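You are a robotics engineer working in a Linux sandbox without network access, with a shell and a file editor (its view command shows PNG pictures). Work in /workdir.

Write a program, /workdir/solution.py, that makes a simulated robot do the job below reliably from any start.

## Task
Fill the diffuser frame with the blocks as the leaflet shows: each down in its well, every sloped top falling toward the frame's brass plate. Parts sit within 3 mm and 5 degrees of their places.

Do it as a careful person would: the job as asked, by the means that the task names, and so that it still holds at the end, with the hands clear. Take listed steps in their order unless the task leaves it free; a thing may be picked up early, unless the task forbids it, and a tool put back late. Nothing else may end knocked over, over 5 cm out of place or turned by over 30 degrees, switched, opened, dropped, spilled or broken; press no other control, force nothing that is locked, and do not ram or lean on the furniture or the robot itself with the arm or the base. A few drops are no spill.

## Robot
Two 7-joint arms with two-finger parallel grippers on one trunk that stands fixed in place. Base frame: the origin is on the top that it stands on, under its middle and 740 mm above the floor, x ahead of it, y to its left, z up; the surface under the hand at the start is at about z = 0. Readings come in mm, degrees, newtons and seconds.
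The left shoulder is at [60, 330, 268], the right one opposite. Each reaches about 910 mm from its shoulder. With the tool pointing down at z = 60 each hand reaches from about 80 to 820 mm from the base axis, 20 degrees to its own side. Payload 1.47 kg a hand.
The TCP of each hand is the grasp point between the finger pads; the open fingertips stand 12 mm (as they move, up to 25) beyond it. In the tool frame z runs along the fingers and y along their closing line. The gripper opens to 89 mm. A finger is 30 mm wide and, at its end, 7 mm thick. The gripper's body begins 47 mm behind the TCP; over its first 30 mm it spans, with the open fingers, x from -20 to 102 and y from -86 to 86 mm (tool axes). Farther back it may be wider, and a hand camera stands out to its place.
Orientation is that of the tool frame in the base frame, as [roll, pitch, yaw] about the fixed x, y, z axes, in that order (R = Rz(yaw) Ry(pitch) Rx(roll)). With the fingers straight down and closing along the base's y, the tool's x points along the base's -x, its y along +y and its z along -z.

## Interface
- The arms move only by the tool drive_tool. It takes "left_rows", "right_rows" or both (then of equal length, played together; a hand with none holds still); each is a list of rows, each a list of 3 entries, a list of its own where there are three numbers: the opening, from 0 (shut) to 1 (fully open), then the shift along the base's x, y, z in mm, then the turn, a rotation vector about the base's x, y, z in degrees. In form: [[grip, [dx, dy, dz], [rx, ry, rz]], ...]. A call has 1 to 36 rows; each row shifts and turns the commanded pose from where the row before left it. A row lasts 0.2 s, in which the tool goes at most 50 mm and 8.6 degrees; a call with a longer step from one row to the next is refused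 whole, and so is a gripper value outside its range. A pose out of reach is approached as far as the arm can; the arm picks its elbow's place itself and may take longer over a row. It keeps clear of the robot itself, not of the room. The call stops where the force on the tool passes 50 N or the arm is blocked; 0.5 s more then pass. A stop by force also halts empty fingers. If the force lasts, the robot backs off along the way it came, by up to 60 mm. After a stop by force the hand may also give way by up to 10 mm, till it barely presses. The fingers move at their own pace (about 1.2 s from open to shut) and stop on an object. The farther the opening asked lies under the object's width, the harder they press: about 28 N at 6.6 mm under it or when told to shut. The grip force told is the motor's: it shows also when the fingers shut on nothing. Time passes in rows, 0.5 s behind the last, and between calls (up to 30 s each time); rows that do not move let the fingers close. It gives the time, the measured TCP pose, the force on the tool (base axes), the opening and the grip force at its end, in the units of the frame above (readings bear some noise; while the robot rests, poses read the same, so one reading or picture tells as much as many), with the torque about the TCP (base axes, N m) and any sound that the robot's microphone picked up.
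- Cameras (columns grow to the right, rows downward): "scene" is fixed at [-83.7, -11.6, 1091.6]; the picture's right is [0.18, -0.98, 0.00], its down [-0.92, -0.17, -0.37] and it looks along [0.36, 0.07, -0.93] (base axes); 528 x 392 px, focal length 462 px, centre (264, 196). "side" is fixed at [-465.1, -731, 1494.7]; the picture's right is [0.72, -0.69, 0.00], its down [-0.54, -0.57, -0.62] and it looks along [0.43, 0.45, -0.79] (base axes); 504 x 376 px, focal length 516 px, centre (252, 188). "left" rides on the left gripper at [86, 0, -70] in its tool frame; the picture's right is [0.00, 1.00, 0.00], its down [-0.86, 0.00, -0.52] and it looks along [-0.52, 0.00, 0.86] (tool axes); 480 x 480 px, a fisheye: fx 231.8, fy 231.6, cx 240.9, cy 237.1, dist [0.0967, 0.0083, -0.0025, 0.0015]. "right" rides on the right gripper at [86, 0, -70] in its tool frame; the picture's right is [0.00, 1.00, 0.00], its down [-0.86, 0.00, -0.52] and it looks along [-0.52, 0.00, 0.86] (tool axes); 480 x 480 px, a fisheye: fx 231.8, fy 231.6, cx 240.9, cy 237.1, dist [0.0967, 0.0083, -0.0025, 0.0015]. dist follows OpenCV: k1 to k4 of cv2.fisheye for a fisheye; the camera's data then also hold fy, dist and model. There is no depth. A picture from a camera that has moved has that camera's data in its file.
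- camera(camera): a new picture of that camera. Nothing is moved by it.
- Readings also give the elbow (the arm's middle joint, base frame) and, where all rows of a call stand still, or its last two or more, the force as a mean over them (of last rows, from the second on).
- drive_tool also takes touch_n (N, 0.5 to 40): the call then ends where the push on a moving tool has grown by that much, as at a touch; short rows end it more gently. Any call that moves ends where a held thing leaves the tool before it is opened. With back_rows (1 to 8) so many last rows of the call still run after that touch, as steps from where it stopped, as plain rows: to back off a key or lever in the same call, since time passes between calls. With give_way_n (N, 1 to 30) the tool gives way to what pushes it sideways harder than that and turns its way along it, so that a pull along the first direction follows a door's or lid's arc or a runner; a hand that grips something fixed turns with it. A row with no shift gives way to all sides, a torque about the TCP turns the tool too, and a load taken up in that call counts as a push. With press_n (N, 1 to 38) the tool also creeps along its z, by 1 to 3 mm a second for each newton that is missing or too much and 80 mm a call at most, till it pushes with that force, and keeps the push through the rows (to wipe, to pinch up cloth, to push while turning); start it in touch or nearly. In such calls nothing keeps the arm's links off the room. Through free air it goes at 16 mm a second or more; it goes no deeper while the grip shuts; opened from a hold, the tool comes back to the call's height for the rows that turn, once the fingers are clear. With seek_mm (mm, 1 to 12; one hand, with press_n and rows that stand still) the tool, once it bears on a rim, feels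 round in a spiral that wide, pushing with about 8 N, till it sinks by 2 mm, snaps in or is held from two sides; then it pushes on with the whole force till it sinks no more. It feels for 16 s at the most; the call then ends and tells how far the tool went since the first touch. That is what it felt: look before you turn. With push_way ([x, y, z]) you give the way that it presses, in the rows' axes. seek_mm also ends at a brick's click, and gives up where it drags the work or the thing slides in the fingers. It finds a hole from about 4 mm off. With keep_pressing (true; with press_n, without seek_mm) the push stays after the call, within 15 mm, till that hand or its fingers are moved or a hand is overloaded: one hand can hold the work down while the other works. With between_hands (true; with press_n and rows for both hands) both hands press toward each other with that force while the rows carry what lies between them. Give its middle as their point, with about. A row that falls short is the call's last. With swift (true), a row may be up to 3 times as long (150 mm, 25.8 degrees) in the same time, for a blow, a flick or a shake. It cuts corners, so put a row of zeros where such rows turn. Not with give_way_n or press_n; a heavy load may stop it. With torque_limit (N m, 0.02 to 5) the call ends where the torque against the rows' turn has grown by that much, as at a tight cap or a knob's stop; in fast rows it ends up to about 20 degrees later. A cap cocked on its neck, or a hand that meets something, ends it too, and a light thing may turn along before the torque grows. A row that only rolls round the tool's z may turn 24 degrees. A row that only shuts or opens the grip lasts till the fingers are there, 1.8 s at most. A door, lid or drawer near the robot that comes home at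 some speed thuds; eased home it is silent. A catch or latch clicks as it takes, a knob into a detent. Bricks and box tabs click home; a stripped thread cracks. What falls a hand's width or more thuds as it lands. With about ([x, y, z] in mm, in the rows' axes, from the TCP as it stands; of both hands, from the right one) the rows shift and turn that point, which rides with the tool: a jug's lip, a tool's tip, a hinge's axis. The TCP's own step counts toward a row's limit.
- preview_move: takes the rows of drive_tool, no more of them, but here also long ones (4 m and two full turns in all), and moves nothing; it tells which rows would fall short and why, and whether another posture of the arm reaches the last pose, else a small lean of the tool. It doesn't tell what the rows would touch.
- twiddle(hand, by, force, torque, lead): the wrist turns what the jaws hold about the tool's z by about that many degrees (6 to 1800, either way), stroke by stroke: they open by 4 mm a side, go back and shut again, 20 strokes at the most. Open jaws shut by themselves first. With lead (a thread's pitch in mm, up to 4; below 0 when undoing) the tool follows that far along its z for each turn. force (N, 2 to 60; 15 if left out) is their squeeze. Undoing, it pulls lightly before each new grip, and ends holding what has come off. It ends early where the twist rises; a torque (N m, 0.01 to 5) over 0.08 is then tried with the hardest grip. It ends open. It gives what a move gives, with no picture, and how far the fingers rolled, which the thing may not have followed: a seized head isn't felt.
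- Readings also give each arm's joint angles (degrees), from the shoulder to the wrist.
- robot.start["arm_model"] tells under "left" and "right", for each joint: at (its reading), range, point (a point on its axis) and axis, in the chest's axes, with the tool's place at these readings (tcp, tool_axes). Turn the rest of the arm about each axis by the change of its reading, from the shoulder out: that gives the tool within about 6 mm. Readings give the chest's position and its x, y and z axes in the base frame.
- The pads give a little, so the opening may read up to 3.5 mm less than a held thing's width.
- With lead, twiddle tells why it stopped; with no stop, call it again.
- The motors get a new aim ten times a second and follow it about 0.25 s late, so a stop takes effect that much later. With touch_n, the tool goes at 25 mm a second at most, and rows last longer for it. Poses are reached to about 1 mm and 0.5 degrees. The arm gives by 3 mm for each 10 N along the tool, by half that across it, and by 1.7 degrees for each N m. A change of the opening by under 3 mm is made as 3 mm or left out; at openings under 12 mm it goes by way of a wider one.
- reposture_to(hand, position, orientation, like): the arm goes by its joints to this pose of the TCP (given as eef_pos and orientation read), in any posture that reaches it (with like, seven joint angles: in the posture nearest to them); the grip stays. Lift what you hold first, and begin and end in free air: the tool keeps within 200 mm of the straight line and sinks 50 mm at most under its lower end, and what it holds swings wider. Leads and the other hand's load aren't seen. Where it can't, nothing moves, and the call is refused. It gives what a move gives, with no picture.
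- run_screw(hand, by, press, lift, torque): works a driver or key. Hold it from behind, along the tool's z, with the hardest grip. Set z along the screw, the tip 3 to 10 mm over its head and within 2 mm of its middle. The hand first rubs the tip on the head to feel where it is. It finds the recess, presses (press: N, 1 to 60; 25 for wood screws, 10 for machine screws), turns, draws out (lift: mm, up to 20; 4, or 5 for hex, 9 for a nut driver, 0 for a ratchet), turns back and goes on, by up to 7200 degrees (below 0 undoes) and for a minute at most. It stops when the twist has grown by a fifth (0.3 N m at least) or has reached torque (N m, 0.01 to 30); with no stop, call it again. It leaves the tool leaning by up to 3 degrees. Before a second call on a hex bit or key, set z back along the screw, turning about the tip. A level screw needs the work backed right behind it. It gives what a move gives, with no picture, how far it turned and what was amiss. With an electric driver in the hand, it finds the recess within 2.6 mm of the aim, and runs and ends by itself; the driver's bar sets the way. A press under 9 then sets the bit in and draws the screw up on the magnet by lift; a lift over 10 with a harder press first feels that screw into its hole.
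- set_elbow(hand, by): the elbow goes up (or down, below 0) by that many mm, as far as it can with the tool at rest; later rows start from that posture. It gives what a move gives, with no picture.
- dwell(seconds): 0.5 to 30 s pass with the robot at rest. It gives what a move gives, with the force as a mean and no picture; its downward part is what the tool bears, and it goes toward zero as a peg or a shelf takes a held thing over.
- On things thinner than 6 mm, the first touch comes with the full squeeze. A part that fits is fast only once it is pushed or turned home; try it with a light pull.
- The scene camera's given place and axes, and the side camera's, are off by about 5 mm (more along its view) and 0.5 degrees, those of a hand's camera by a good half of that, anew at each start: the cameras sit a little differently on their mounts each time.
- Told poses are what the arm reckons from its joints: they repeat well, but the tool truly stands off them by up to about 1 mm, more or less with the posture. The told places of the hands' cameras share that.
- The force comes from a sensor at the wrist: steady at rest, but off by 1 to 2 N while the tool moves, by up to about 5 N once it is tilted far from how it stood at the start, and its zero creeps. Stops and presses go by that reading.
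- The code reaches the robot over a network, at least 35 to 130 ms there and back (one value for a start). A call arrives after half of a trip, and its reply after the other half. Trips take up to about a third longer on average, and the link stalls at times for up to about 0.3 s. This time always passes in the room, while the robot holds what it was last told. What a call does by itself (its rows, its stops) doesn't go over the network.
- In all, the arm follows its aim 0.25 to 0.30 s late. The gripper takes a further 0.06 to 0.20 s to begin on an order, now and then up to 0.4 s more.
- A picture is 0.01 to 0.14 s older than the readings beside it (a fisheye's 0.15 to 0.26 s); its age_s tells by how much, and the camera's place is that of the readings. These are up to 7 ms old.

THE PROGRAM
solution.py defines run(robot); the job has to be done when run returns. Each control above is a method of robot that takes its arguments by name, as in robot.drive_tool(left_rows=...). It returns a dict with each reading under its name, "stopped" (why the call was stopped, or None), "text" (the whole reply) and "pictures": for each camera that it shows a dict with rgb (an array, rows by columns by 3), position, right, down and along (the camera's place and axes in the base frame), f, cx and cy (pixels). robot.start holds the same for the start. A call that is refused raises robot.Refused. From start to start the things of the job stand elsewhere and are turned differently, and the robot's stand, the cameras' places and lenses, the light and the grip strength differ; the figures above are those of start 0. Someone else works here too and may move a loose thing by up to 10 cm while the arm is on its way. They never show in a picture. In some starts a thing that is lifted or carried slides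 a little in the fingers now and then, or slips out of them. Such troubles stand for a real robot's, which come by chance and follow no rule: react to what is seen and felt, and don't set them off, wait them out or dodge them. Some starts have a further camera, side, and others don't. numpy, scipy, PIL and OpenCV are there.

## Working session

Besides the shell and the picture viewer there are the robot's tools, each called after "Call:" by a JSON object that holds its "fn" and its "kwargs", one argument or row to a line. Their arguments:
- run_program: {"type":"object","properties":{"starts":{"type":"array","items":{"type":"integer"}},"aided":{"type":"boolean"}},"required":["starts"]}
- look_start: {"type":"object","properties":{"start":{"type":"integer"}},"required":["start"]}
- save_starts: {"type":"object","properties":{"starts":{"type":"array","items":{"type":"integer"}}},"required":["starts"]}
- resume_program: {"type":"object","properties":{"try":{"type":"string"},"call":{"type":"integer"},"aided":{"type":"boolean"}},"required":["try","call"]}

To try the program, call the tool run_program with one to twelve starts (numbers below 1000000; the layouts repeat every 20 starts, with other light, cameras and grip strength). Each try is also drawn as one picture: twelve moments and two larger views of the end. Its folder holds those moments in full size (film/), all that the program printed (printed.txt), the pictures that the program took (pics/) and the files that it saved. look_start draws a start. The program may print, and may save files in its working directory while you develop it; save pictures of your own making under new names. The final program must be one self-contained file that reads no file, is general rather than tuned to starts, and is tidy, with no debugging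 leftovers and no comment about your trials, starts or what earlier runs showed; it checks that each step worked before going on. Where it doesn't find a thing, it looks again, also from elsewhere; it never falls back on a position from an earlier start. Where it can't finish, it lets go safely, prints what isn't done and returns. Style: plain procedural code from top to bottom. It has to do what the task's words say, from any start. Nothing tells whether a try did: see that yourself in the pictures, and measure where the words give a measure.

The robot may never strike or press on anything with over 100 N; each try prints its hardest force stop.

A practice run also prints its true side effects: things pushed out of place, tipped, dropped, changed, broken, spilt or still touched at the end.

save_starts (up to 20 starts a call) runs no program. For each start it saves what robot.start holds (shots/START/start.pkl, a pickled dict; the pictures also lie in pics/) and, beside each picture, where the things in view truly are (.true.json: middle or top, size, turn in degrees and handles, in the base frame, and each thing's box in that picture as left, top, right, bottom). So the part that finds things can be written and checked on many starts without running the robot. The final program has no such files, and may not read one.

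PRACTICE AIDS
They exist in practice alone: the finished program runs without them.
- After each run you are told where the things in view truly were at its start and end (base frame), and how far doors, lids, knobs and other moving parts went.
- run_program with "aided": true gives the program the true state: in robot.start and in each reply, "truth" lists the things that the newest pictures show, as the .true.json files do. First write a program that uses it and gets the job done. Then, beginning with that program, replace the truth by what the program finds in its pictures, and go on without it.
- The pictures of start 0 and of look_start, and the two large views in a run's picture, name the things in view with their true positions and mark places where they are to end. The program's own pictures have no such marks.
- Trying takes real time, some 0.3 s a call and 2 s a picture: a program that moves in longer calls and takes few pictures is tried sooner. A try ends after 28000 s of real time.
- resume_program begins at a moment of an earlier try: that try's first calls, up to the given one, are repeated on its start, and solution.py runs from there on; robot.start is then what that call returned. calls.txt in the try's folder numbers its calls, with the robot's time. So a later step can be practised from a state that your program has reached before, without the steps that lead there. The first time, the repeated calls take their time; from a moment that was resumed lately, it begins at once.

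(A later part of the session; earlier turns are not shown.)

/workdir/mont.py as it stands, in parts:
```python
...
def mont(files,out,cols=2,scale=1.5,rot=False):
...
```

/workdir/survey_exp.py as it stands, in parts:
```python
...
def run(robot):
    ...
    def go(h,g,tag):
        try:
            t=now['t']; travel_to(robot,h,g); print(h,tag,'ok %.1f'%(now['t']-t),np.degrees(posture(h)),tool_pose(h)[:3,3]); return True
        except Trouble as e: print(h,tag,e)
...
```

View /workdir/pics/a.png

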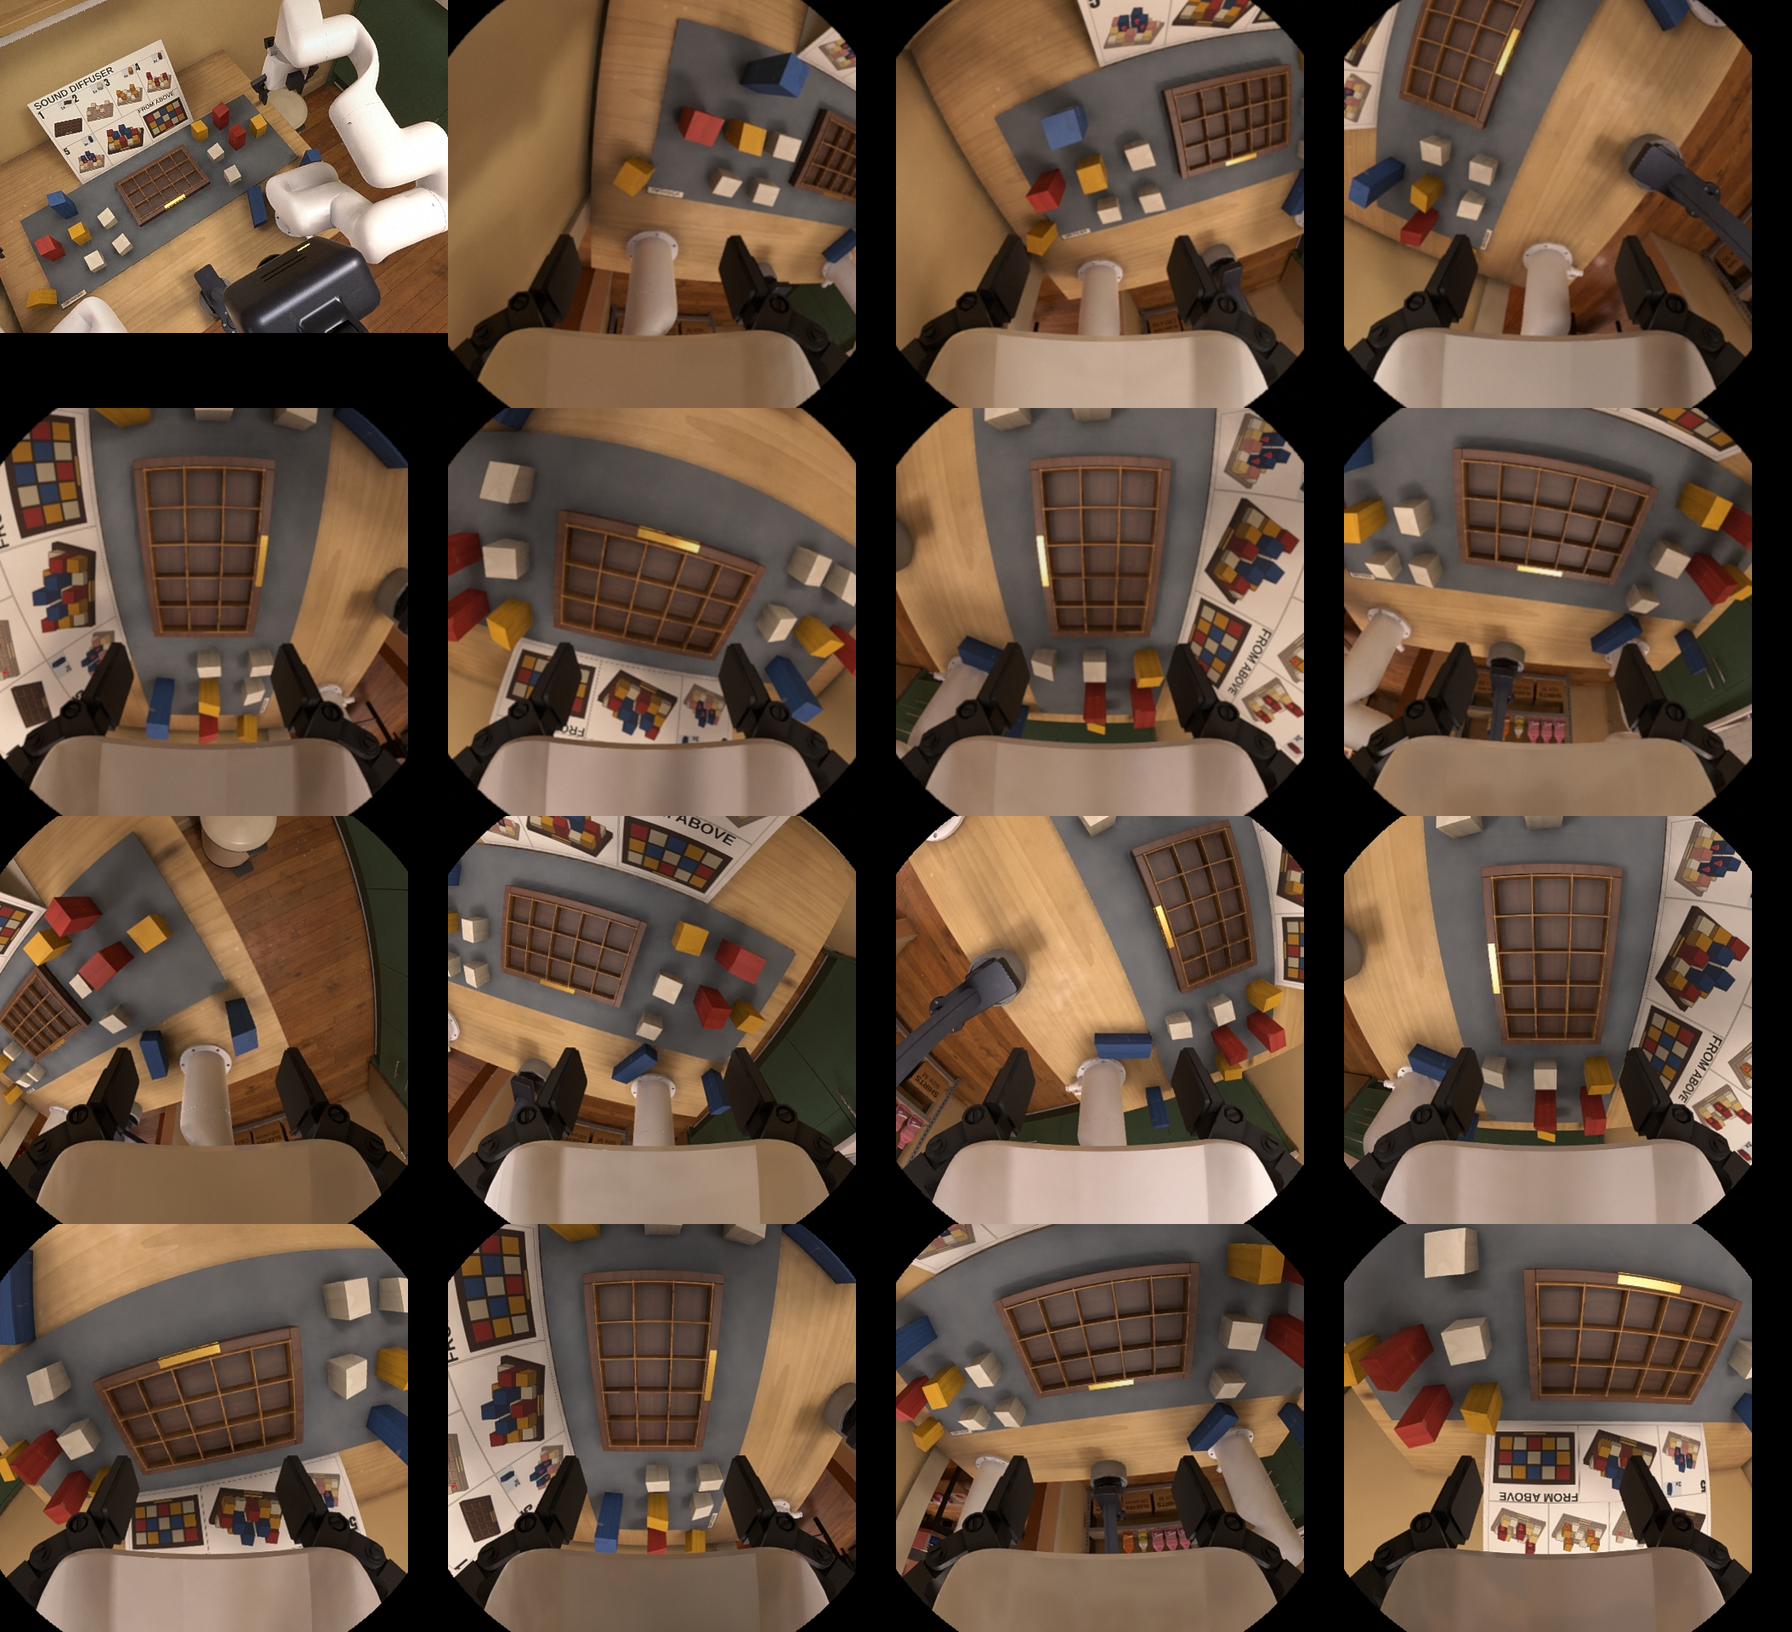

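```bash
cd /workdir; sed -i "s/; print(h,tag,'ok %.1f'%(now\['t'\]-t),np.degrees(posture(h)),tool_pose(h)\[:3,3\]); return True/; return True/" survey_exp.py; cat src/p0_head.py src/p1_geom.py src/p2_motion.py survey_exp.py > solution.py
python3 - <<'E'
from dev import *; from mont import mont
S=pickle.load(open('runs/002_start0/shots.pkl','rb'))
a=[cv2.resize(S[i][1]['rgb'][y:y+130,x:x+190],None,fx=4.2,fy=4.2,interpolation=cv2.INTER_CUBIC)[::-1,::-1] for i,x,y in [(1,180,0),(3,200,150),(4,0,210),(2,80,70)]]
mont(a,'pics/a.png',2,1)
E
```

```text
(no output)
```

View /workdir/pics/a.png

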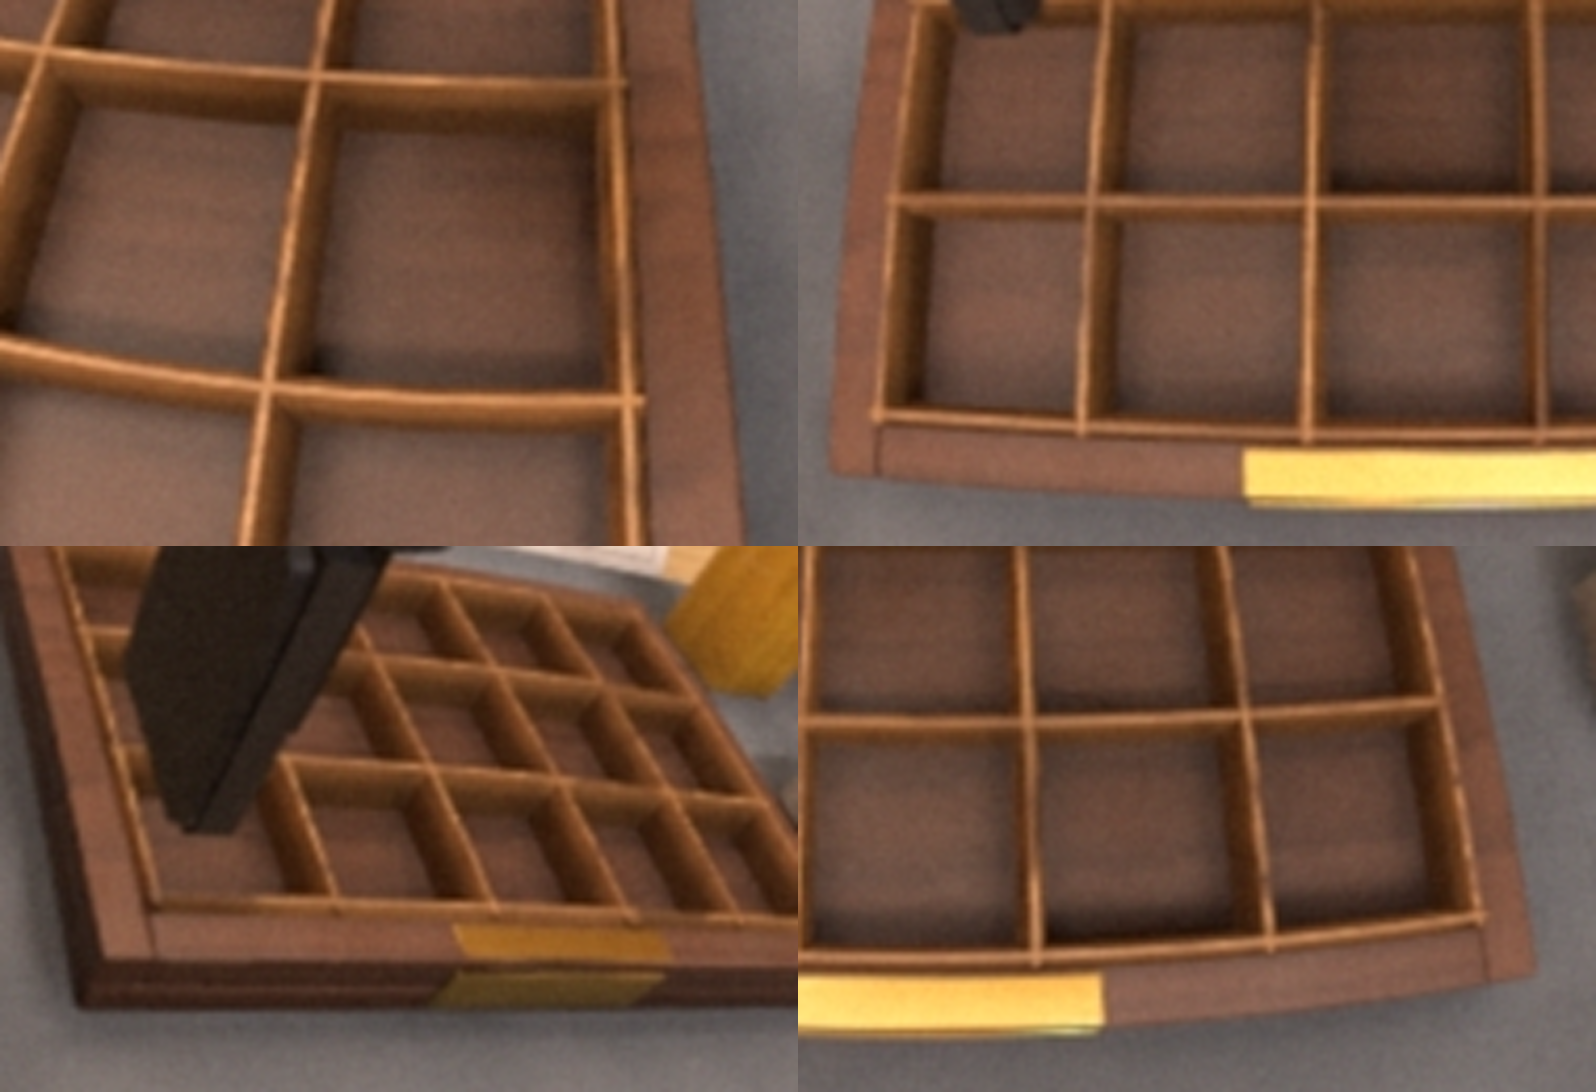

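Call:
{"fn": "run_program", "kwargs": {
  "starts": [5,8,12,15,9,17],
  "aided": true
}}

```text
start 5: the program ran to its end; ended at 53 s after 37 calls; force stops 0; side effects: none; picture: runs/006_start5/film.png
truly, at the start (base frame, mm): diffuser block middle [224.0, -93.0, 31.0], turned -94.0 degrees; diffuser block middle [319.0, 382.0, 44.0], turned 89.0 degrees; diffuser block middle [319.0, -178.0, 56.0], turned 6.0 degrees; diffuser block middle [319.0, 297.0, 31.0], turned -175.0 degrees; diffuser block middle [319.0, -263.0, 44.0], turned -90.0 degrees; diffuser block middle [414.0, -93.0, 44.0], turned 2.0 degrees; diffuser block middle [77.0, -204.0, 61.0], turned -112.0 degrees; diffuser block middle [224.0, 382.0, 31.0], turned -93.0 degrees; diffuser block middle [414.0, 382.0, 69.0], turned -6.0 degrees; diffuser block middle [414.0, -178.0, 56.0], turned -177.0 degrees; diffuser block middle [154.0, 584.0, 20.0], turned -153.0 degrees; diffuser block middle [224.0, 297.0, 31.0], turned -174.0 degrees; diffuser block middle [85.0, -155.0, 20.0], turned 147.0 degrees; diffuser block middle [124.0, 438.0, 20.0], turned -64.0 degrees; diffuser block middle [319.0, -93.0, 31.0], turned -180.0 degrees; diffuser leaflet middle [584.0, 133.0, 133.0], turned -90.0 degrees
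truly, at the end (base frame, mm): diffuser block middle [224.0, -93.0, 31.0], turned -94.0 degrees; diffuser block middle [319.0, 382.0, 44.0], turned 89.0 degrees; diffuser block middle [319.0, -178.0, 56.0], turned 6.0 degrees; diffuser block middle [319.0, 297.0, 31.0], turned -175.0 degrees; diffuser block middle [319.0, -263.0, 44.0], turned -90.0 degrees; diffuser block middle [414.0, -93.0, 44.0], turned 2.0 degrees; diffuser block middle [77.0, -204.0, 61.0], turned -112.0 degrees; diffuser block middle [224.0, 382.0, 31.0], turned -93.0 degrees; diffuser block middle [414.0, 382.0, 69.0], turned -6.0 degrees; diffuser block middle [414.0, -178.0, 56.0], turned -177.0 degrees; diffuser block middle [154.0, 584.0, 20.0], turned -153.0 degrees; diffuser block middle [224.0, 297.0, 31.0], turned -174.0 degrees; diffuser block middle [85.0, -155.0, 20.0], turned 147.0 degrees; diffuser block middle [124.0, 438.0, 20.0], turned -64.0 degrees; diffuser block middle [319.0, -93.0, 31.0], turned -180.0 degrees; diffuser frame middle [328.0, 102.0, 22.0], turned -90.0 degrees

start 8: the program ran to its end; ended at 58 s after 38 calls; force stops 0; side effects: none; picture: runs/006_start8/film.png
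truly, at the start (base frame, mm): diffuser block middle [274.0, -243.0, 31.0], turned -94.0 degrees; diffuser block middle [369.0, 232.0, 44.0], turned 89.0 degrees; diffuser block middle [369.0, -328.0, 56.0], turned 6.0 degrees; diffuser block middle [369.0, 147.0, 31.0], turned -175.0 degrees; diffuser block middle [369.0, -413.0, 44.0], turned -90.0 degrees; diffuser block middle [441.0, -230.0, 44.0], turned -131.0 degrees; diffuser block middle [234.0, -388.0, 69.0], turned -95.0 degrees; diffuser block middle [274.0, 232.0, 31.0], turned -93.0 degrees; diffuser block middle [464.0, 232.0, 69.0], turned -6.0 degrees; diffuser block middle [464.0, -328.0, 56.0], turned -177.0 degrees; diffuser block middle [222.0, 317.0, 56.0], turned 120.0 degrees; diffuser block middle [274.0, 147.0, 31.0], turned -174.0 degrees; diffuser block middle [144.0, -452.0, 61.0], turned -112.0 degrees; diffuser block middle [267.0, 424.0, 20.0], turned 176.0 degrees; diffuser block middle [369.0, -243.0, 31.0], turned -180.0 degrees; diffuser frame middle [378.0, -48.0, 22.0], turned -90.0 degrees
truly, at the end (base frame, mm): diffuser block middle [274.0, -243.0, 31.0], turned -94.0 degrees; diffuser block middle [369.0, 232.0, 44.0], turned 89.0 degrees; diffuser block middle [369.0, -328.0, 56.0], turned 6.0 degrees; diffuser block middle [369.0, 147.0, 31.0], turned -175.0 degrees; diffuser block middle [369.0, -413.0, 44.0], turned -90.0 degrees; diffuser block middle [441.0, -230.0, 44.0], turned -131.0 degrees; diffuser block middle [234.0, -388.0, 69.0], turned -95.0 degrees; diffuser block middle [274.0, 232.0, 31.0], turned -93.0 degrees; diffuser block middle [464.0, 232.0, 69.0], turned -6.0 degrees; diffuser block middle [464.0, -328.0, 56.0], turned -177.0 degrees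; diffuser block middle [222.0, 317.0, 56.0], turned 120.0 degrees; diffuser block middle [274.0, 147.0, 31.0], turned -174.0 degrees; diffuser block middle [144.0, -452.0, 61.0], turned -112.0 degrees; diffuser block middle [267.0, 424.0, 20.0], turned 176.0 degrees; diffuser block middle [369.0, -243.0, 31.0], turned -180.0 degrees

start 12: the program ran to its end; ended at 55 s after 38 calls; force stops 0; side effects: none; picture: runs/006_start12/film.png
truly, at the start (base frame, mm): diffuser block middle [224.0, -143.0, 31.0], turned -94.0 degrees; diffuser block middle [192.0, 394.0, 44.0], turned 173.0 degrees; diffuser block middle [319.0, -228.0, 56.0], turned 6.0 degrees; diffuser block middle [319.0, 247.0, 31.0], turned -175.0 degrees; diffuser block middle [319.0, -313.0, 44.0], turned -90.0 degrees; diffuser block middle [420.0, -129.0, 44.0], turned -52.0 degrees; diffuser block middle [13.0, -227.0, 61.0], turned -139.0 degrees; diffuser block middle [224.0, 332.0, 31.0], turned -93.0 degrees; diffuser block middle [414.0, 332.0, 69.0], turned -6.0 degrees; diffuser block middle [104.0, -91.0, 20.0], turned 59.0 degrees; diffuser block middle [319.0, 417.0, 56.0], turned -94.0 degrees; diffuser block middle [224.0, 247.0, 31.0], turned -174.0 degrees; diffuser block middle [87.0, -147.0, 20.0], turned 38.0 degrees; diffuser block middle [195.0, 462.0, 44.0], turned -54.0 degrees; diffuser block middle [319.0, -143.0, 31.0], turned -180.0 degrees; diffuser leaflet middle [582.0, 45.0, 133.0], turned -90.0 degrees
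truly, at the end (base frame, mm): diffuser block middle [224.0, -143.0, 31.0], turned -94.0 degrees; diffuser block middle [192.0, 394.0, 44.0], turned 173.0 degrees; diffuser block middle [319.0, -228.0, 56.0], turned 6.0 degrees; diffuser block middle [319.0, 247.0, 31.0], turned -175.0 degrees; diffuser block middle [319.0, -313.0, 44.0], turned -90.0 degrees; diffuser block middle [420.0, -129.0, 44.0], turned -52.0 degrees; diffuser block middle [13.0, -227.0, 61.0], turned -139.0 degrees; diffuser block middle [224.0, 332.0, 31.0], turned -93.0 degrees; diffuser block middle [414.0, 332.0, 69.0], turned -6.0 degrees; diffuser block middle [104.0, -91.0, 20.0], turned 59.0 degrees; diffuser block middle [319.0, 417.0, 56.0], turned -94.0 degrees; diffuser block middle [224.0, 247.0, 31.0], turned -174.0 degrees; diffuser block middle [87.0, -147.0, 20.0], turned 38.0 degrees; diffuser block middle [195.0, 462.0, 44.0], turned -54.0 degrees; diffuser block middle [319.0, -143.0, 31.0], turned -180.0 degrees

start 15: the program ran to its end; ended at 55 s after 37 calls; force stops 0; side effects: none; picture: runs/006_start15/film.png
truly, at the start (base frame, mm): diffuser block middle [224.0, -93.0, 31.0], turned -94.0 degrees; diffuser block middle [319.0, 382.0, 44.0], turned 89.0 degrees; diffuser block middle [319.0, -178.0, 56.0], turned 6.0 degrees; diffuser block middle [319.0, 297.0, 31.0], turned -175.0 degrees; diffuser block middle [178.0, -2.0, 44.0], turned -146.0 degrees; diffuser block middle [405.0, -85.0, 44.0], turned 156.0 degrees; diffuser block middle [228.0, -351.0, 61.0], turned 134.0 degrees; diffuser block middle [224.0, 382.0, 31.0], turned -93.0 degrees; diffuser block middle [414.0, 382.0, 69.0], turned -6.0 degrees; diffuser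 block middle [414.0, -178.0, 56.0], turned -177.0 degrees; diffuser block middle [319.0, 467.0, 56.0], turned -94.0 degrees; diffuser block middle [224.0, 297.0, 31.0], turned -174.0 degrees; diffuser block middle [179.0, -252.0, 69.0], turned -168.0 degrees; diffuser block middle [171.0, 502.0, 44.0], turned 76.0 degrees; diffuser block middle [319.0, -93.0, 31.0], turned -180.0 degrees; diffuser leaflet middle [580.0, 60.0, 133.0], turned -91.0 degrees
truly, at the end (base frame, mm): diffuser block middle [224.0, -93.0, 31.0], turned -94.0 degrees; diffuser block middle [319.0, 382.0, 44.0], turned 89.0 degrees; diffuser block middle [319.0, -178.0, 56.0], turned 6.0 degrees; diffuser block middle [319.0, 297.0, 31.0], turned -175.0 degrees; diffuser block middle [178.0, -2.0, 44.0], turned -146.0 degrees; diffuser block middle [405.0, -85.0, 44.0], turned 156.0 degrees; diffuser block middle [228.0, -351.0, 61.0], turned 134.0 degrees; diffuser block middle [224.0, 382.0, 31.0], turned -93.0 degrees; diffuser block middle [414.0, 382.0, 69.0], turned -6.0 degrees; diffuser block middle [414.0, -178.0, 56.0], turned -177.0 degrees; diffuser block middle [319.0, 467.0, 56.0], turned -94.0 degrees; diffuser block middle [224.0, 297.0, 31.0], turned -174.0 degrees; diffuser block middle [179.0, -252.0, 69.0], turned -168.0 degrees; diffuser block middle [171.0, 502.0, 44.0], turned 76.0 degrees; diffuser block middle [319.0, -93.0, 31.0], turned -180.0 degrees; diffuser frame middle [328.0, 102.0, 22.0], turned -90.0 degrees

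start 9: the program ran to its end; ended at 59 s after 37 calls; force stops 0; side effects: none; picture: runs/006_start9/film.png
truly, at the start (base frame, mm): diffuser block middle [224.0, -93.0, 31.0], turned -94.0 degrees; diffuser block middle [319.0, 382.0, 44.0], turned 89.0 degrees; diffuser block middle [319.0, -178.0, 56.0], turned 6.0 degrees; diffuser block middle [319.0, 297.0, 31.0], turned -175.0 degrees; diffuser block middle [122.0, -2.0, 20.0], turned -118.0 degrees; diffuser block middle [431.0, -70.0, 44.0], turned -70.0 degrees; diffuser block middle [74.0, -207.0, 20.0], turned 6.0 degrees; diffuser block middle [224.0, 382.0, 31.0], turned -93.0 degrees; diffuser block middle [414.0, 382.0, 69.0], turned -6.0 degrees; diffuser block middle [414.0, -178.0, 56.0], turned -177.0 degrees; diffuser block middle [319.0, 467.0, 56.0], turned -94.0 degrees; diffuser block middle [224.0, 297.0, 31.0], turned -174.0 degrees; diffuser block middle [283.0, -351.0, 61.0], turned 167.0 degrees; diffuser block middle [168.0, 515.0, 44.0], turned 92.0 degrees; diffuser block middle [319.0, -93.0, 31.0], turned -180.0 degrees; diffuser leaflet middle [574.0, 102.0, 133.0], turned -90.0 degrees
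truly, at the end (base frame, mm): diffuser block middle [224.0, -93.0, 31.0], turned -94.0 degrees; diffuser block middle [319.0, 382.0, 44.0], turned 89.0 degrees; diffuser block middle [319.0, -178.0, 56.0], turned 6.0 degrees; diffuser block middle [319.0, 297.0, 31.0], turned -175.0 degrees; diffuser block middle [122.0, -2.0, 20.0], turned -118.0 degrees; diffuser block middle [431.0, -70.0, 44.0], turned -70.0 degrees; diffuser block middle [74.0, -207.0, 20.0], turned 6.0 degrees; diffuser block middle [224.0, 382.0, 31.0], turned -93.0 degrees; diffuser block middle [414.0, 382.0, 69.0], turned -6.0 degrees; diffuser block middle [414.0, -178.0, 56.0], turned -177.0 degrees; diffuser block middle [319.0, 467.0, 56.0], turned -94.0 degrees; diffuser block middle [224.0, 297.0, 31.0], turned -174.0 degrees; diffuser block middle [283.0, -351.0, 61.0], turned 167.0 degrees; diffuser block middle [168.0, 515.0, 44.0], turned 92.0 degrees; diffuser block middle [319.0, -93.0, 31.0], turned -180.0 degrees; diffuser frame middle [328.0, 102.0, 22.0], turned -90.0 degrees

start 17: the program ran to its end; ended at 56 s after 37 calls; force stops 0; side effects: none; picture: runs/006_start17/film.png
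truly, at the start (base frame, mm): diffuser block middle [274.0, -93.0, 31.0], turned -94.0 degrees; diffuser block middle [163.0, 516.0, 20.0], turned 112.0 degrees; diffuser block middle [369.0, -178.0, 56.0], turned 6.0 degrees; diffuser block middle [369.0, 297.0, 31.0], turned -175.0 degrees; diffuser block middle [369.0, -263.0, 44.0], turned -90.0 degrees; diffuser block middle [461.0, -73.0, 44.0], turned 3.0 degrees; diffuser block middle [142.0, -103.0, 20.0], turned 89.0 degrees; diffuser block middle [274.0, 382.0, 31.0], turned -93.0 degrees; diffuser block middle [464.0, 382.0, 69.0], turned -6.0 degrees; diffuser block middle [464.0, -178.0, 56.0], turned -177.0 degrees; diffuser block middle [369.0, 467.0, 56.0], turned -94.0 degrees; diffuser block middle [274.0, 297.0, 31.0], turned -174.0 degrees; diffuser block middle [229.0, -272.0, 69.0], turned 46.0 degrees; diffuser block middle [216.0, 449.0, 44.0], turned 64.0 degrees; diffuser block middle [369.0, -93.0, 31.0], turned -180.0 degrees; diffuser leaflet middle [624.0, 102.0, 133.0], turned -90.0 degrees
truly, at the end (base frame, mm): diffuser block middle [274.0, -93.0, 31.0], turned -94.0 degrees; diffuser block middle [163.0, 516.0, 20.0], turned 112.0 degrees; diffuser block middle [369.0, -178.0, 56.0], turned 6.0 degrees; diffuser block middle [369.0, 297.0, 31.0], turned -175.0 degrees; diffuser block middle [369.0, -263.0, 44.0], turned -90.0 degrees; diffuser block middle [461.0, -73.0, 44.0], turned 3.0 degrees; diffuser block middle [142.0, -103.0, 20.0], turned 89.0 degrees; diffuser block middle [274.0, 382.0, 31.0], turned -93.0 degrees; diffuser block middle [464.0, 382.0, 69.0], turned -6.0 degrees; diffuser block middle [464.0, -178.0, 56.0], turned -177.0 degrees; diffuser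 block middle [369.0, 467.0, 56.0], turned -94.0 degrees; diffuser block middle [274.0, 297.0, 31.0], turned -174.0 degrees; diffuser block middle [229.0, -272.0, 69.0], turned 46.0 degrees; diffuser block middle [216.0, 449.0, 44.0], turned 64.0 degrees; diffuser block middle [369.0, -93.0, 31.0], turned -180.0 degrees; diffuser frame middle [378.0, 102.0, 22.0], turned -90.0 degrees
```

```bash
cd /workdir; ls; ls runs; cat src/p0_head.py src/p1_geom.py
```

```text
carve.py
dev.py
harness.py
kin0.py
lib0.py
mont.py
ov.py
pics
room.py
runs
shots
show_starts.py
solution.py
src
start0
survey_exp.py
t_self.py
002_start0
003_start0
004_start6
005_start6
006_start12
006_start15
006_start17
006_start5
006_start8
006_start9
"""Fills the diffuser frame with its blocks as the leaflet shows.

Lengths are in mm, poses are 4x4 matrices in the base frame, joint angles are in radians.
A block's own frame stands in the middle of its foot, with +y toward the high side of its top.
The diffuser frame's own frame lies in the middle of its underside, with the brass plate at -y.
So a block sits right when it is turned like the frame.
"""
import itertools

import cv2
import numpy as np
from scipy import ndimage
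from scipy.sparse.csgraph import shortest_path
from scipy.spatial.transform import Rotation

HANDS = ("left", "right")

# The kit. The colours are in the order of the leaflet's steps.
COLOURS = ("white", "yellow", "red", "blue")
COUNT = {"white": 5, "yellow": 4, "red": 3, "blue": 3}
HEIGHT = {"white": 40.0, "yellow": 65.0, "red": 90.0, "blue": 115.0}   # at the middle of the top
HALF = 20.0                 # half a block's width
SLOPE = 0.3                 # of a block's top
ROWS, COLUMNS, PITCH = 3, 5, 44.5
FRAME_SIZE = np.array([254.0, 165.0, 28.0])
WELL_FLOOR = 8.0            # above the frame's underside
MAT_SIZE = np.array([310.0, 840.0, 8.0])

# The furniture, as boxes (low corner, high corner) about the middle of the mat.
DESK = ((-423, -478, -40), (367, 538, 0))
WALLS = (((-285, 533, -40), (400, 700, 1500)),
         ((362, -1500, -800), (500, 700, 1500)),
         ((45, -245, 635), (400, 700, 900)))

TRAVEL_Z = 150.0            # hands and their loads travel above this height, clear of any block
FULL_OPENING = 89.0

now = {}                    # the newest readings
arms = {}                   # per hand: the arm's model, the camera's mount, what it holds
world = {}                  # what has been found: mat, frame, leaflet, plan, blocks


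class Trouble(Exception):
    """A step did not work."""


# ---------------------------------------------------------------- poses

def pose(position=(0, 0, 0), turn=(0, 0, 0)):
    """A pose, or a stack of them, from positions and rotation vectors in radians."""
    position, turn = np.broadcast_arrays(np.asarray(position, float), np.asarray(turn, float))
    result = np.tile(np.eye(4), position.shape[:-1] + (1, 1))
    matrices = Rotation.from_rotvec(turn.reshape(-1, 3).copy()).as_matrix()
    result[..., :3, :3] = matrices.reshape(position.shape[:-1] + (3, 3))
    result[..., :3, 3] = position
    return result


def turned(axis, degrees):
    return pose(turn=np.radians(np.multiply.outer(degrees, np.eye(3)["xyz".index(axis)])))


def raised(poses, by):
    return pose(np.multiply.outer(by, [0, 0, 1.0])) @ poses


def carry(poses, points):
    """Points (..., n, 3), given in the poses' own frames, in the outer frame."""
    return points @ np.swapaxes(poses[..., :3, :3], -1, -2) + poses[..., None, :3, 3]


def turn_between(start, end):
    """The rotation vector, in base axes, that turns one pose like the other."""
    matrices = end[..., :3, :3] @ np.swapaxes(start[..., :3, :3], -1, -2)
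    return Rotation.from_matrix(matrices.reshape(-1, 3, 3)).as_rotvec().reshape(matrices.shape[:-1])


def between(start, end, part):
    result = pose(turn=part * turn_between(start, end)) @ start
    result[..., :3, 3] = (1 - part) * start[..., :3, 3] + part * end[..., :3, 3]
    return result


def length(vectors):
    return np.linalg.norm(vectors, axis=-1)


def tilt(poses):
    """How far the poses' z is from upright, in degrees."""
    return np.degrees(np.arccos(np.clip(poses[..., 2, 2], -1, 1)))


def pointing_down(position, yaw, lean=0.0):
    """A tool pose; its camera stands out toward the yaw, and a lean tips the fingers that way."""
    return pose(position) @ turned("z", yaw) @ turned("y", -np.asarray(lean)) @ turned("x", 180)


# ---------------------------------------------------------------- shapes

# A solid is convex, with six faces. Corner k has bits (x, y, z) = (4, 2, 1); face 2a + s lies
# on side s of axis a.
CORNER_BITS = np.array(list(itertools.product((0, 1), repeat=3)))
FACE_CORNERS = np.array([np.flatnonzero(CORNER_BITS[:, axis] == side)
                         for axis in range(3) for side in (0, 1)])


def box_corners(low, high):
    return np.where(CORNER_BITS, high, low).astype(float)


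def block_corners(colour):
    corners = box_corners((-HALF, -HALF, 0), (HALF, HALF, HEIGHT[colour]))
    corners[:, 2] += CORNER_BITS[:, 2] * SLOPE * corners[:, 1]
    return corners


def solid(corners):
    faces = corners[FACE_CORNERS]
    normals = np.cross(faces[:, 1] - faces[:, 0], faces[:, 2] - faces[:, 0])
    normals *= (np.sign(np.sum(normals * (faces[:, 0] - corners.mean(0)), 1)) / length(normals))[:, None]
    return {"corners": corners, "normals": normals, "offsets": np.sum(normals * faces[:, 0], 1)}


def block_solid(block):
    return solid(carry(block["pose"], block_corners(block["colour"])))


def frame_solid(frame):
    return solid(carry(frame, box_corners(FRAME_SIZE * (-0.5, -0.5, 0), FRAME_SIZE * (0.5, 0.5, 1))))


def mat_solid():
    return solid(carry(world["mat"], box_corners(MAT_SIZE * (-0.5, -0.5, -1), MAT_SIZE * (0.5, 0.5, 0))))


def furniture_solid(low, high):
    return solid(carry(raised(world["mat"], -MAT_SIZE[2]), box_corners(low, high)))


def distance_to(shape, points):
    """Distance of points from a solid; below zero inside it."""
    beyond = points @ shape["normals"].T - shape["offsets"]
    return length(np.maximum(beyond, 0)) + np.minimum(beyond.max(-1), 0)


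def beads(start, end, radius, spacing):
    """Spheres (x, y, z, radius) in a row."""
    count = int(np.ceil(length(np.subtract(end, start)) / spacing)) + 1
    return np.c_[np.linspace(start, end, count), np.full(count, float(radius))]


def block_spheres(colour):
    spheres = []
    for x, y in itertools.product((-15, 0, 15), repeat=2):
        spheres.append(beads((x, y, 5), (x, y, HEIGHT[colour] + SLOPE * y - 5), 6, 16))
    return np.vstack(spheres)


def sphere_gaps(spheres, others):
    """For each set in a stack of spheres, its least distance from the other spheres."""
    a, b = spheres[..., :3], others[..., :3]
    squares = (np.sum(a * a, -1)[..., :, None] + np.sum(b * b, -1)[..., None, :]
               - 2 * a @ np.swapaxes(b, -1, -2))
    gaps = np.sqrt(np.maximum(squares, 0)) - spheres[..., :, None, 3] - others[..., None, :, 3]
    return gaps.min((-1, -2))


def solid_gaps(spheres, shapes, within=40.0):
    """For each set in a stack of spheres, its least distance from the solids, up to a bound."""
    gaps = np.full(spheres.shape[:-1], within)
    low = spheres[..., :3] - spheres[..., 3:] - within
    high = spheres[..., :3] + spheres[..., 3:] + within
    for shape in shapes:
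        near = (low[..., 2] < shape["corners"][:, 2].max()) & (high[..., 2] > shape["corners"][:, 2].min())
        for axis in (0, 1):
            near &= low[..., axis] < shape["corners"][:, axis].max()
            near &= high[..., axis] > shape["corners"][:, axis].min()
        close = spheres[near]
        gaps[near] = np.minimum(gaps[near], distance_to(shape, close[:, :3]) - close[:, 3])
    return gaps.min(-1)


def carry_spheres(poses, spheres):
    centres = carry(poses, spheres[:, :3])
    return np.concatenate([centres, np.broadcast_to(spheres[:, 3:], centres.shape[:-1] + (1,))], -1)


# ---------------------------------------------------------------- the robot's body

# The right arm's links with all joints at zero, about its foot: (link, from, to, radius).
# The left arm is its mirror image.
LINK_CAPSULES = (
    (0, (0, 0, 25), (0, 0, 155), 47), (0, (-70, 0, 38), (-70, 0, 38), 26),
    (1, (0, 0, 185), (0, 0, 268), 47), (1, (0, -8, 268), (0, 62, 268), 49),
    (2, (0, 70, 268), (0, 70, 385), 47), (2, (0, 40, 385), (0, 0, 385), 47),
    (2, (0, 0, 410), (0, 0, 480), 44),
    (3, (8, 5, 495), (35, 20, 545), 44), (3, (52, -50, 561), (52, 30, 561), 44),
    (4, (52, -58, 561), (-25, -50, 640), 43), (4, (-25, -25, 645), (-25, 0, 645), 44),
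    (4, (-25, 0, 670), (-25, 0, 745), 44),
    (5, (-25, -20, 775), (-25, -58, 860), 33), (5, (-25, -50, 903), (-25, 20, 903), 40),
    (6, (-45, 22, 900), (-101, 10, 890), 40), (6, (-101, 0, 915), (-101, 0, 990), 42))
POST = np.vstack([beads((0, 0, 20), (0, 0, 50), 52, 30), beads((-85, 0, 88), (45, 0, 88), 32, 25),
                  beads((-12, 0, 110), (-180, 0, 800), 26, 30)])
PALM = np.vstack([beads((0, -34, -68), (0, 34, -68), 22, 14), beads((0, -24, -92), (0, 24, -92), 30, 24),
                  beads((0, -12, -125), (0, 12, -125), 38, 24), [[-32, 0, -125, 22]],
                  [[88, 0, -74, 19], [70, 0, -92, 11], [55, 0, -106, 11]]])


def fingertip(opening):
    """How far the fingertips stand beyond the TCP: they swing out as they shut."""
    return np.sqrt(55.0 ** 2 - (opening / 2 - 9) ** 2) - 30.0


def finger_spheres(opening):
    tip, inner = fingertip(opening), opening / 2
    finger = [beads((x, inner + 3.5, tip - 3), (x, inner + 3.5, tip - 36), 4, 7) for x in (-12, -4, 4, 12)]
    for x in (-6, 6):
        finger.append([[x, inner + 7, tip - 15, 6], [x, inner + 9, tip - 25, 7],
                       [x, inner + 11, tip - 35, 8], [x, inner + 14, tip - 47, 11],
                       [x, inner + 26, tip - 62, 13], [x, inner / 2 + 42, tip / 2 - 70, 14]])
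    finger = np.vstack(finger)
    return np.vstack([finger, finger * (1, -1, 1, 1)])


def set_up_arm(robot, hand):
    model = robot.start["arm_model"][hand]
    chest = np.array(robot.start["chest position"])
    axes = np.array(model["axis"])
    tool = pose(np.array(model["tcp"]) + chest, Rotation.from_matrix(np.transpose(model["tool_axes"])).as_rotvec())
    arms[hand] = arm = {"points": np.array(model["point"]) + chest, "axes": axes / length(axes)[:, None],
                        "tool": tool, "limits": np.radians(model["range"]).T, "load": None,
                        "side": 1.0 if hand == "right" else -1.0, "opening": FULL_OPENING}
    _, tool, points, axes = forward(hand, -np.radians([model["at"]]))
    arm.update(tool=tool[0], points=points[0], axes=axes[0], foot=points[0, 0] * (1, 1, 0))
    links = [[] for _ in range(7)]
    for link, start, end, radius in LINK_CAPSULES:
        links[link].append(beads(start, end, radius, 30))
    around = np.radians(np.arange(0, 360, 20))
    links[0].append(np.c_[53 * np.cos(around), 53 * np.sin(around), 0 * around + 4, 0 * around + 12])
    arm["links"] = [np.vstack(link) * (1, arm["side"], 1, 1) + np.append(arm["foot"], 0) for link in links]


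def forward(hand, q):
    """For a stack of postures: the links' displacements, the tool pose, the joints' points and axes."""
    arm = arms[hand]
    link = np.tile(np.eye(4), (len(q), 1, 1))
    links, points, axes = [link], [], []
    for point, axis, angle in zip(arm["points"], arm["axes"], q.T):
        points.append(link[:, :3, :3] @ point + link[:, :3, 3])
        axes.append(link[:, :3, :3] @ axis)
        cross = np.cross(np.eye(3), axis)
        turn = np.sin(angle)[:, None, None] * cross + (1 - np.cos(angle))[:, None, None] * (cross @ cross)
        step = np.tile(np.eye(4), (len(q), 1, 1))
        step[:, :3, :3] += turn
        step[:, :3, 3] = -turn @ point
        link = link @ step
        links.append(link)
    return links, link @ arm["tool"], np.stack(points, 1), np.stack(axes, 1)


def solve(hand, goals, q, rounds, fixed=None):
    """Postures near q that put the tool at the goals, and whether they do so within the joints' ranges."""
    for _ in range(rounds):
        _, tool, points, axes = forward(hand, q)
        error = np.concatenate([(goals[:, :3, 3] - tool[:, :3, 3]) / 300, turn_between(tool, goals)], 1)
        jacobian = np.concatenate([np.cross(axes, tool[:, None, :3, 3] - points) / 300, axes], 2)
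        if fixed is not None:
            jacobian[:, fixed] = 0
        square = np.swapaxes(jacobian, 1, 2) @ jacobian + 1e-3 * np.eye(6)
        step = (jacobian @ np.linalg.solve(square, error[..., None]))[..., 0]
        q = q + step / np.maximum(1, np.abs(step).max(1, keepdims=True) / 0.5)
    if fixed is not None:
        q = (q + np.pi) % (2 * np.pi) - np.pi
        q[:, 3] %= 2 * np.pi
    low, high = arms[hand]["limits"]
    spare = np.radians([6, 6, 6, 2, 6, 6, 6])
    return q, (length(error) < 0.004) & np.all((q > low + spare) & (q < high - spare), 1)


def postures(hand, goals, swivels=(0, -25, 25, -55, 55)):
    """Elbow-up postures for the goals, one for each swivel of the upper arm: (q, which goal)."""
    which = np.repeat(np.arange(len(goals)), len(swivels))
    goals, swivel = goals[which], np.radians(np.tile(swivels, len(goals)))
    wrist = goals[:, :3, 3] - 220 * goals[:, :3, 2] - arms[hand]["foot"]
    q = np.tile(np.radians([0, -15, 0, 130, 0, 65, 0]), (len(goals), 1))
    q[:, 0] = arms[hand]["side"] * np.arctan2(wrist[:, 1], wrist[:, 0]) - swivel
    q[:, 2] = swivel
    _, tool, _, axes = forward(hand, q)
    q[:, 6] = np.sum(turn_between(tool, goals) * axes[:, 6], 1)
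    q, good = solve(hand, goals, q, 16, fixed=2)
    good &= q[:, 5] > np.radians(12)
    return q[good], which[good]


def follow(hand, q, start, end):
    """The postures (steps, n, 7) along straight tool moves, and whether the arm can make them."""
    steps = 1 + int(max(length(end[:, :3, 3] - start[:, :3, 3]).max() / 20,
                        length(turn_between(start, end)).max() / 0.12))
    path, good = [q], np.ones(len(q), bool)
    for part in np.arange(1, steps + 1) / steps:
        q, reached = solve(hand, between(start, end, part), q, 4)
        good &= reached & (np.abs(q - path[-1]).max(1) < 0.35)
        path.append(q)
    return np.array(path[1:]), good


def hand_spheres(opening, load=None):
    """The gripper, and the block that it holds, in the tool frame."""
    parts = [PALM + (0, 0, 0, 2), finger_spheres(opening)]
    if load:
        parts.append(carry_spheres(load["grip"], block_spheres(load["colour"])))
    return np.vstack(parts)


def body_spheres(hand, q, opening, load=None):
    """For a stack of postures, the spheres of links 0 to 6 and of the hand."""
    links, tool, _, _ = forward(hand, q)
    parts = [carry_spheres(link, spheres) for link, spheres in zip(links, arms[hand]["links"])]
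    return parts + [carry_spheres(tool, hand_spheres(opening, load))]


def other(hand):
    return HANDS[1 - HANDS.index(hand)]


def posture(hand):
    return np.radians(now[hand + "_joint angles"])


def tool_pose(hand):
    turn = Rotation.from_euler("xyz", now[hand + "_orientation"], degrees=True)
    return pose(now[hand + "_eef_pos"], turn.as_rotvec())


def present_spheres(hand):
    parts = body_spheres(hand, posture(hand)[None], arms[hand]["opening"], arms[hand]["load"])
    return np.concatenate(parts, 1)[0]
```

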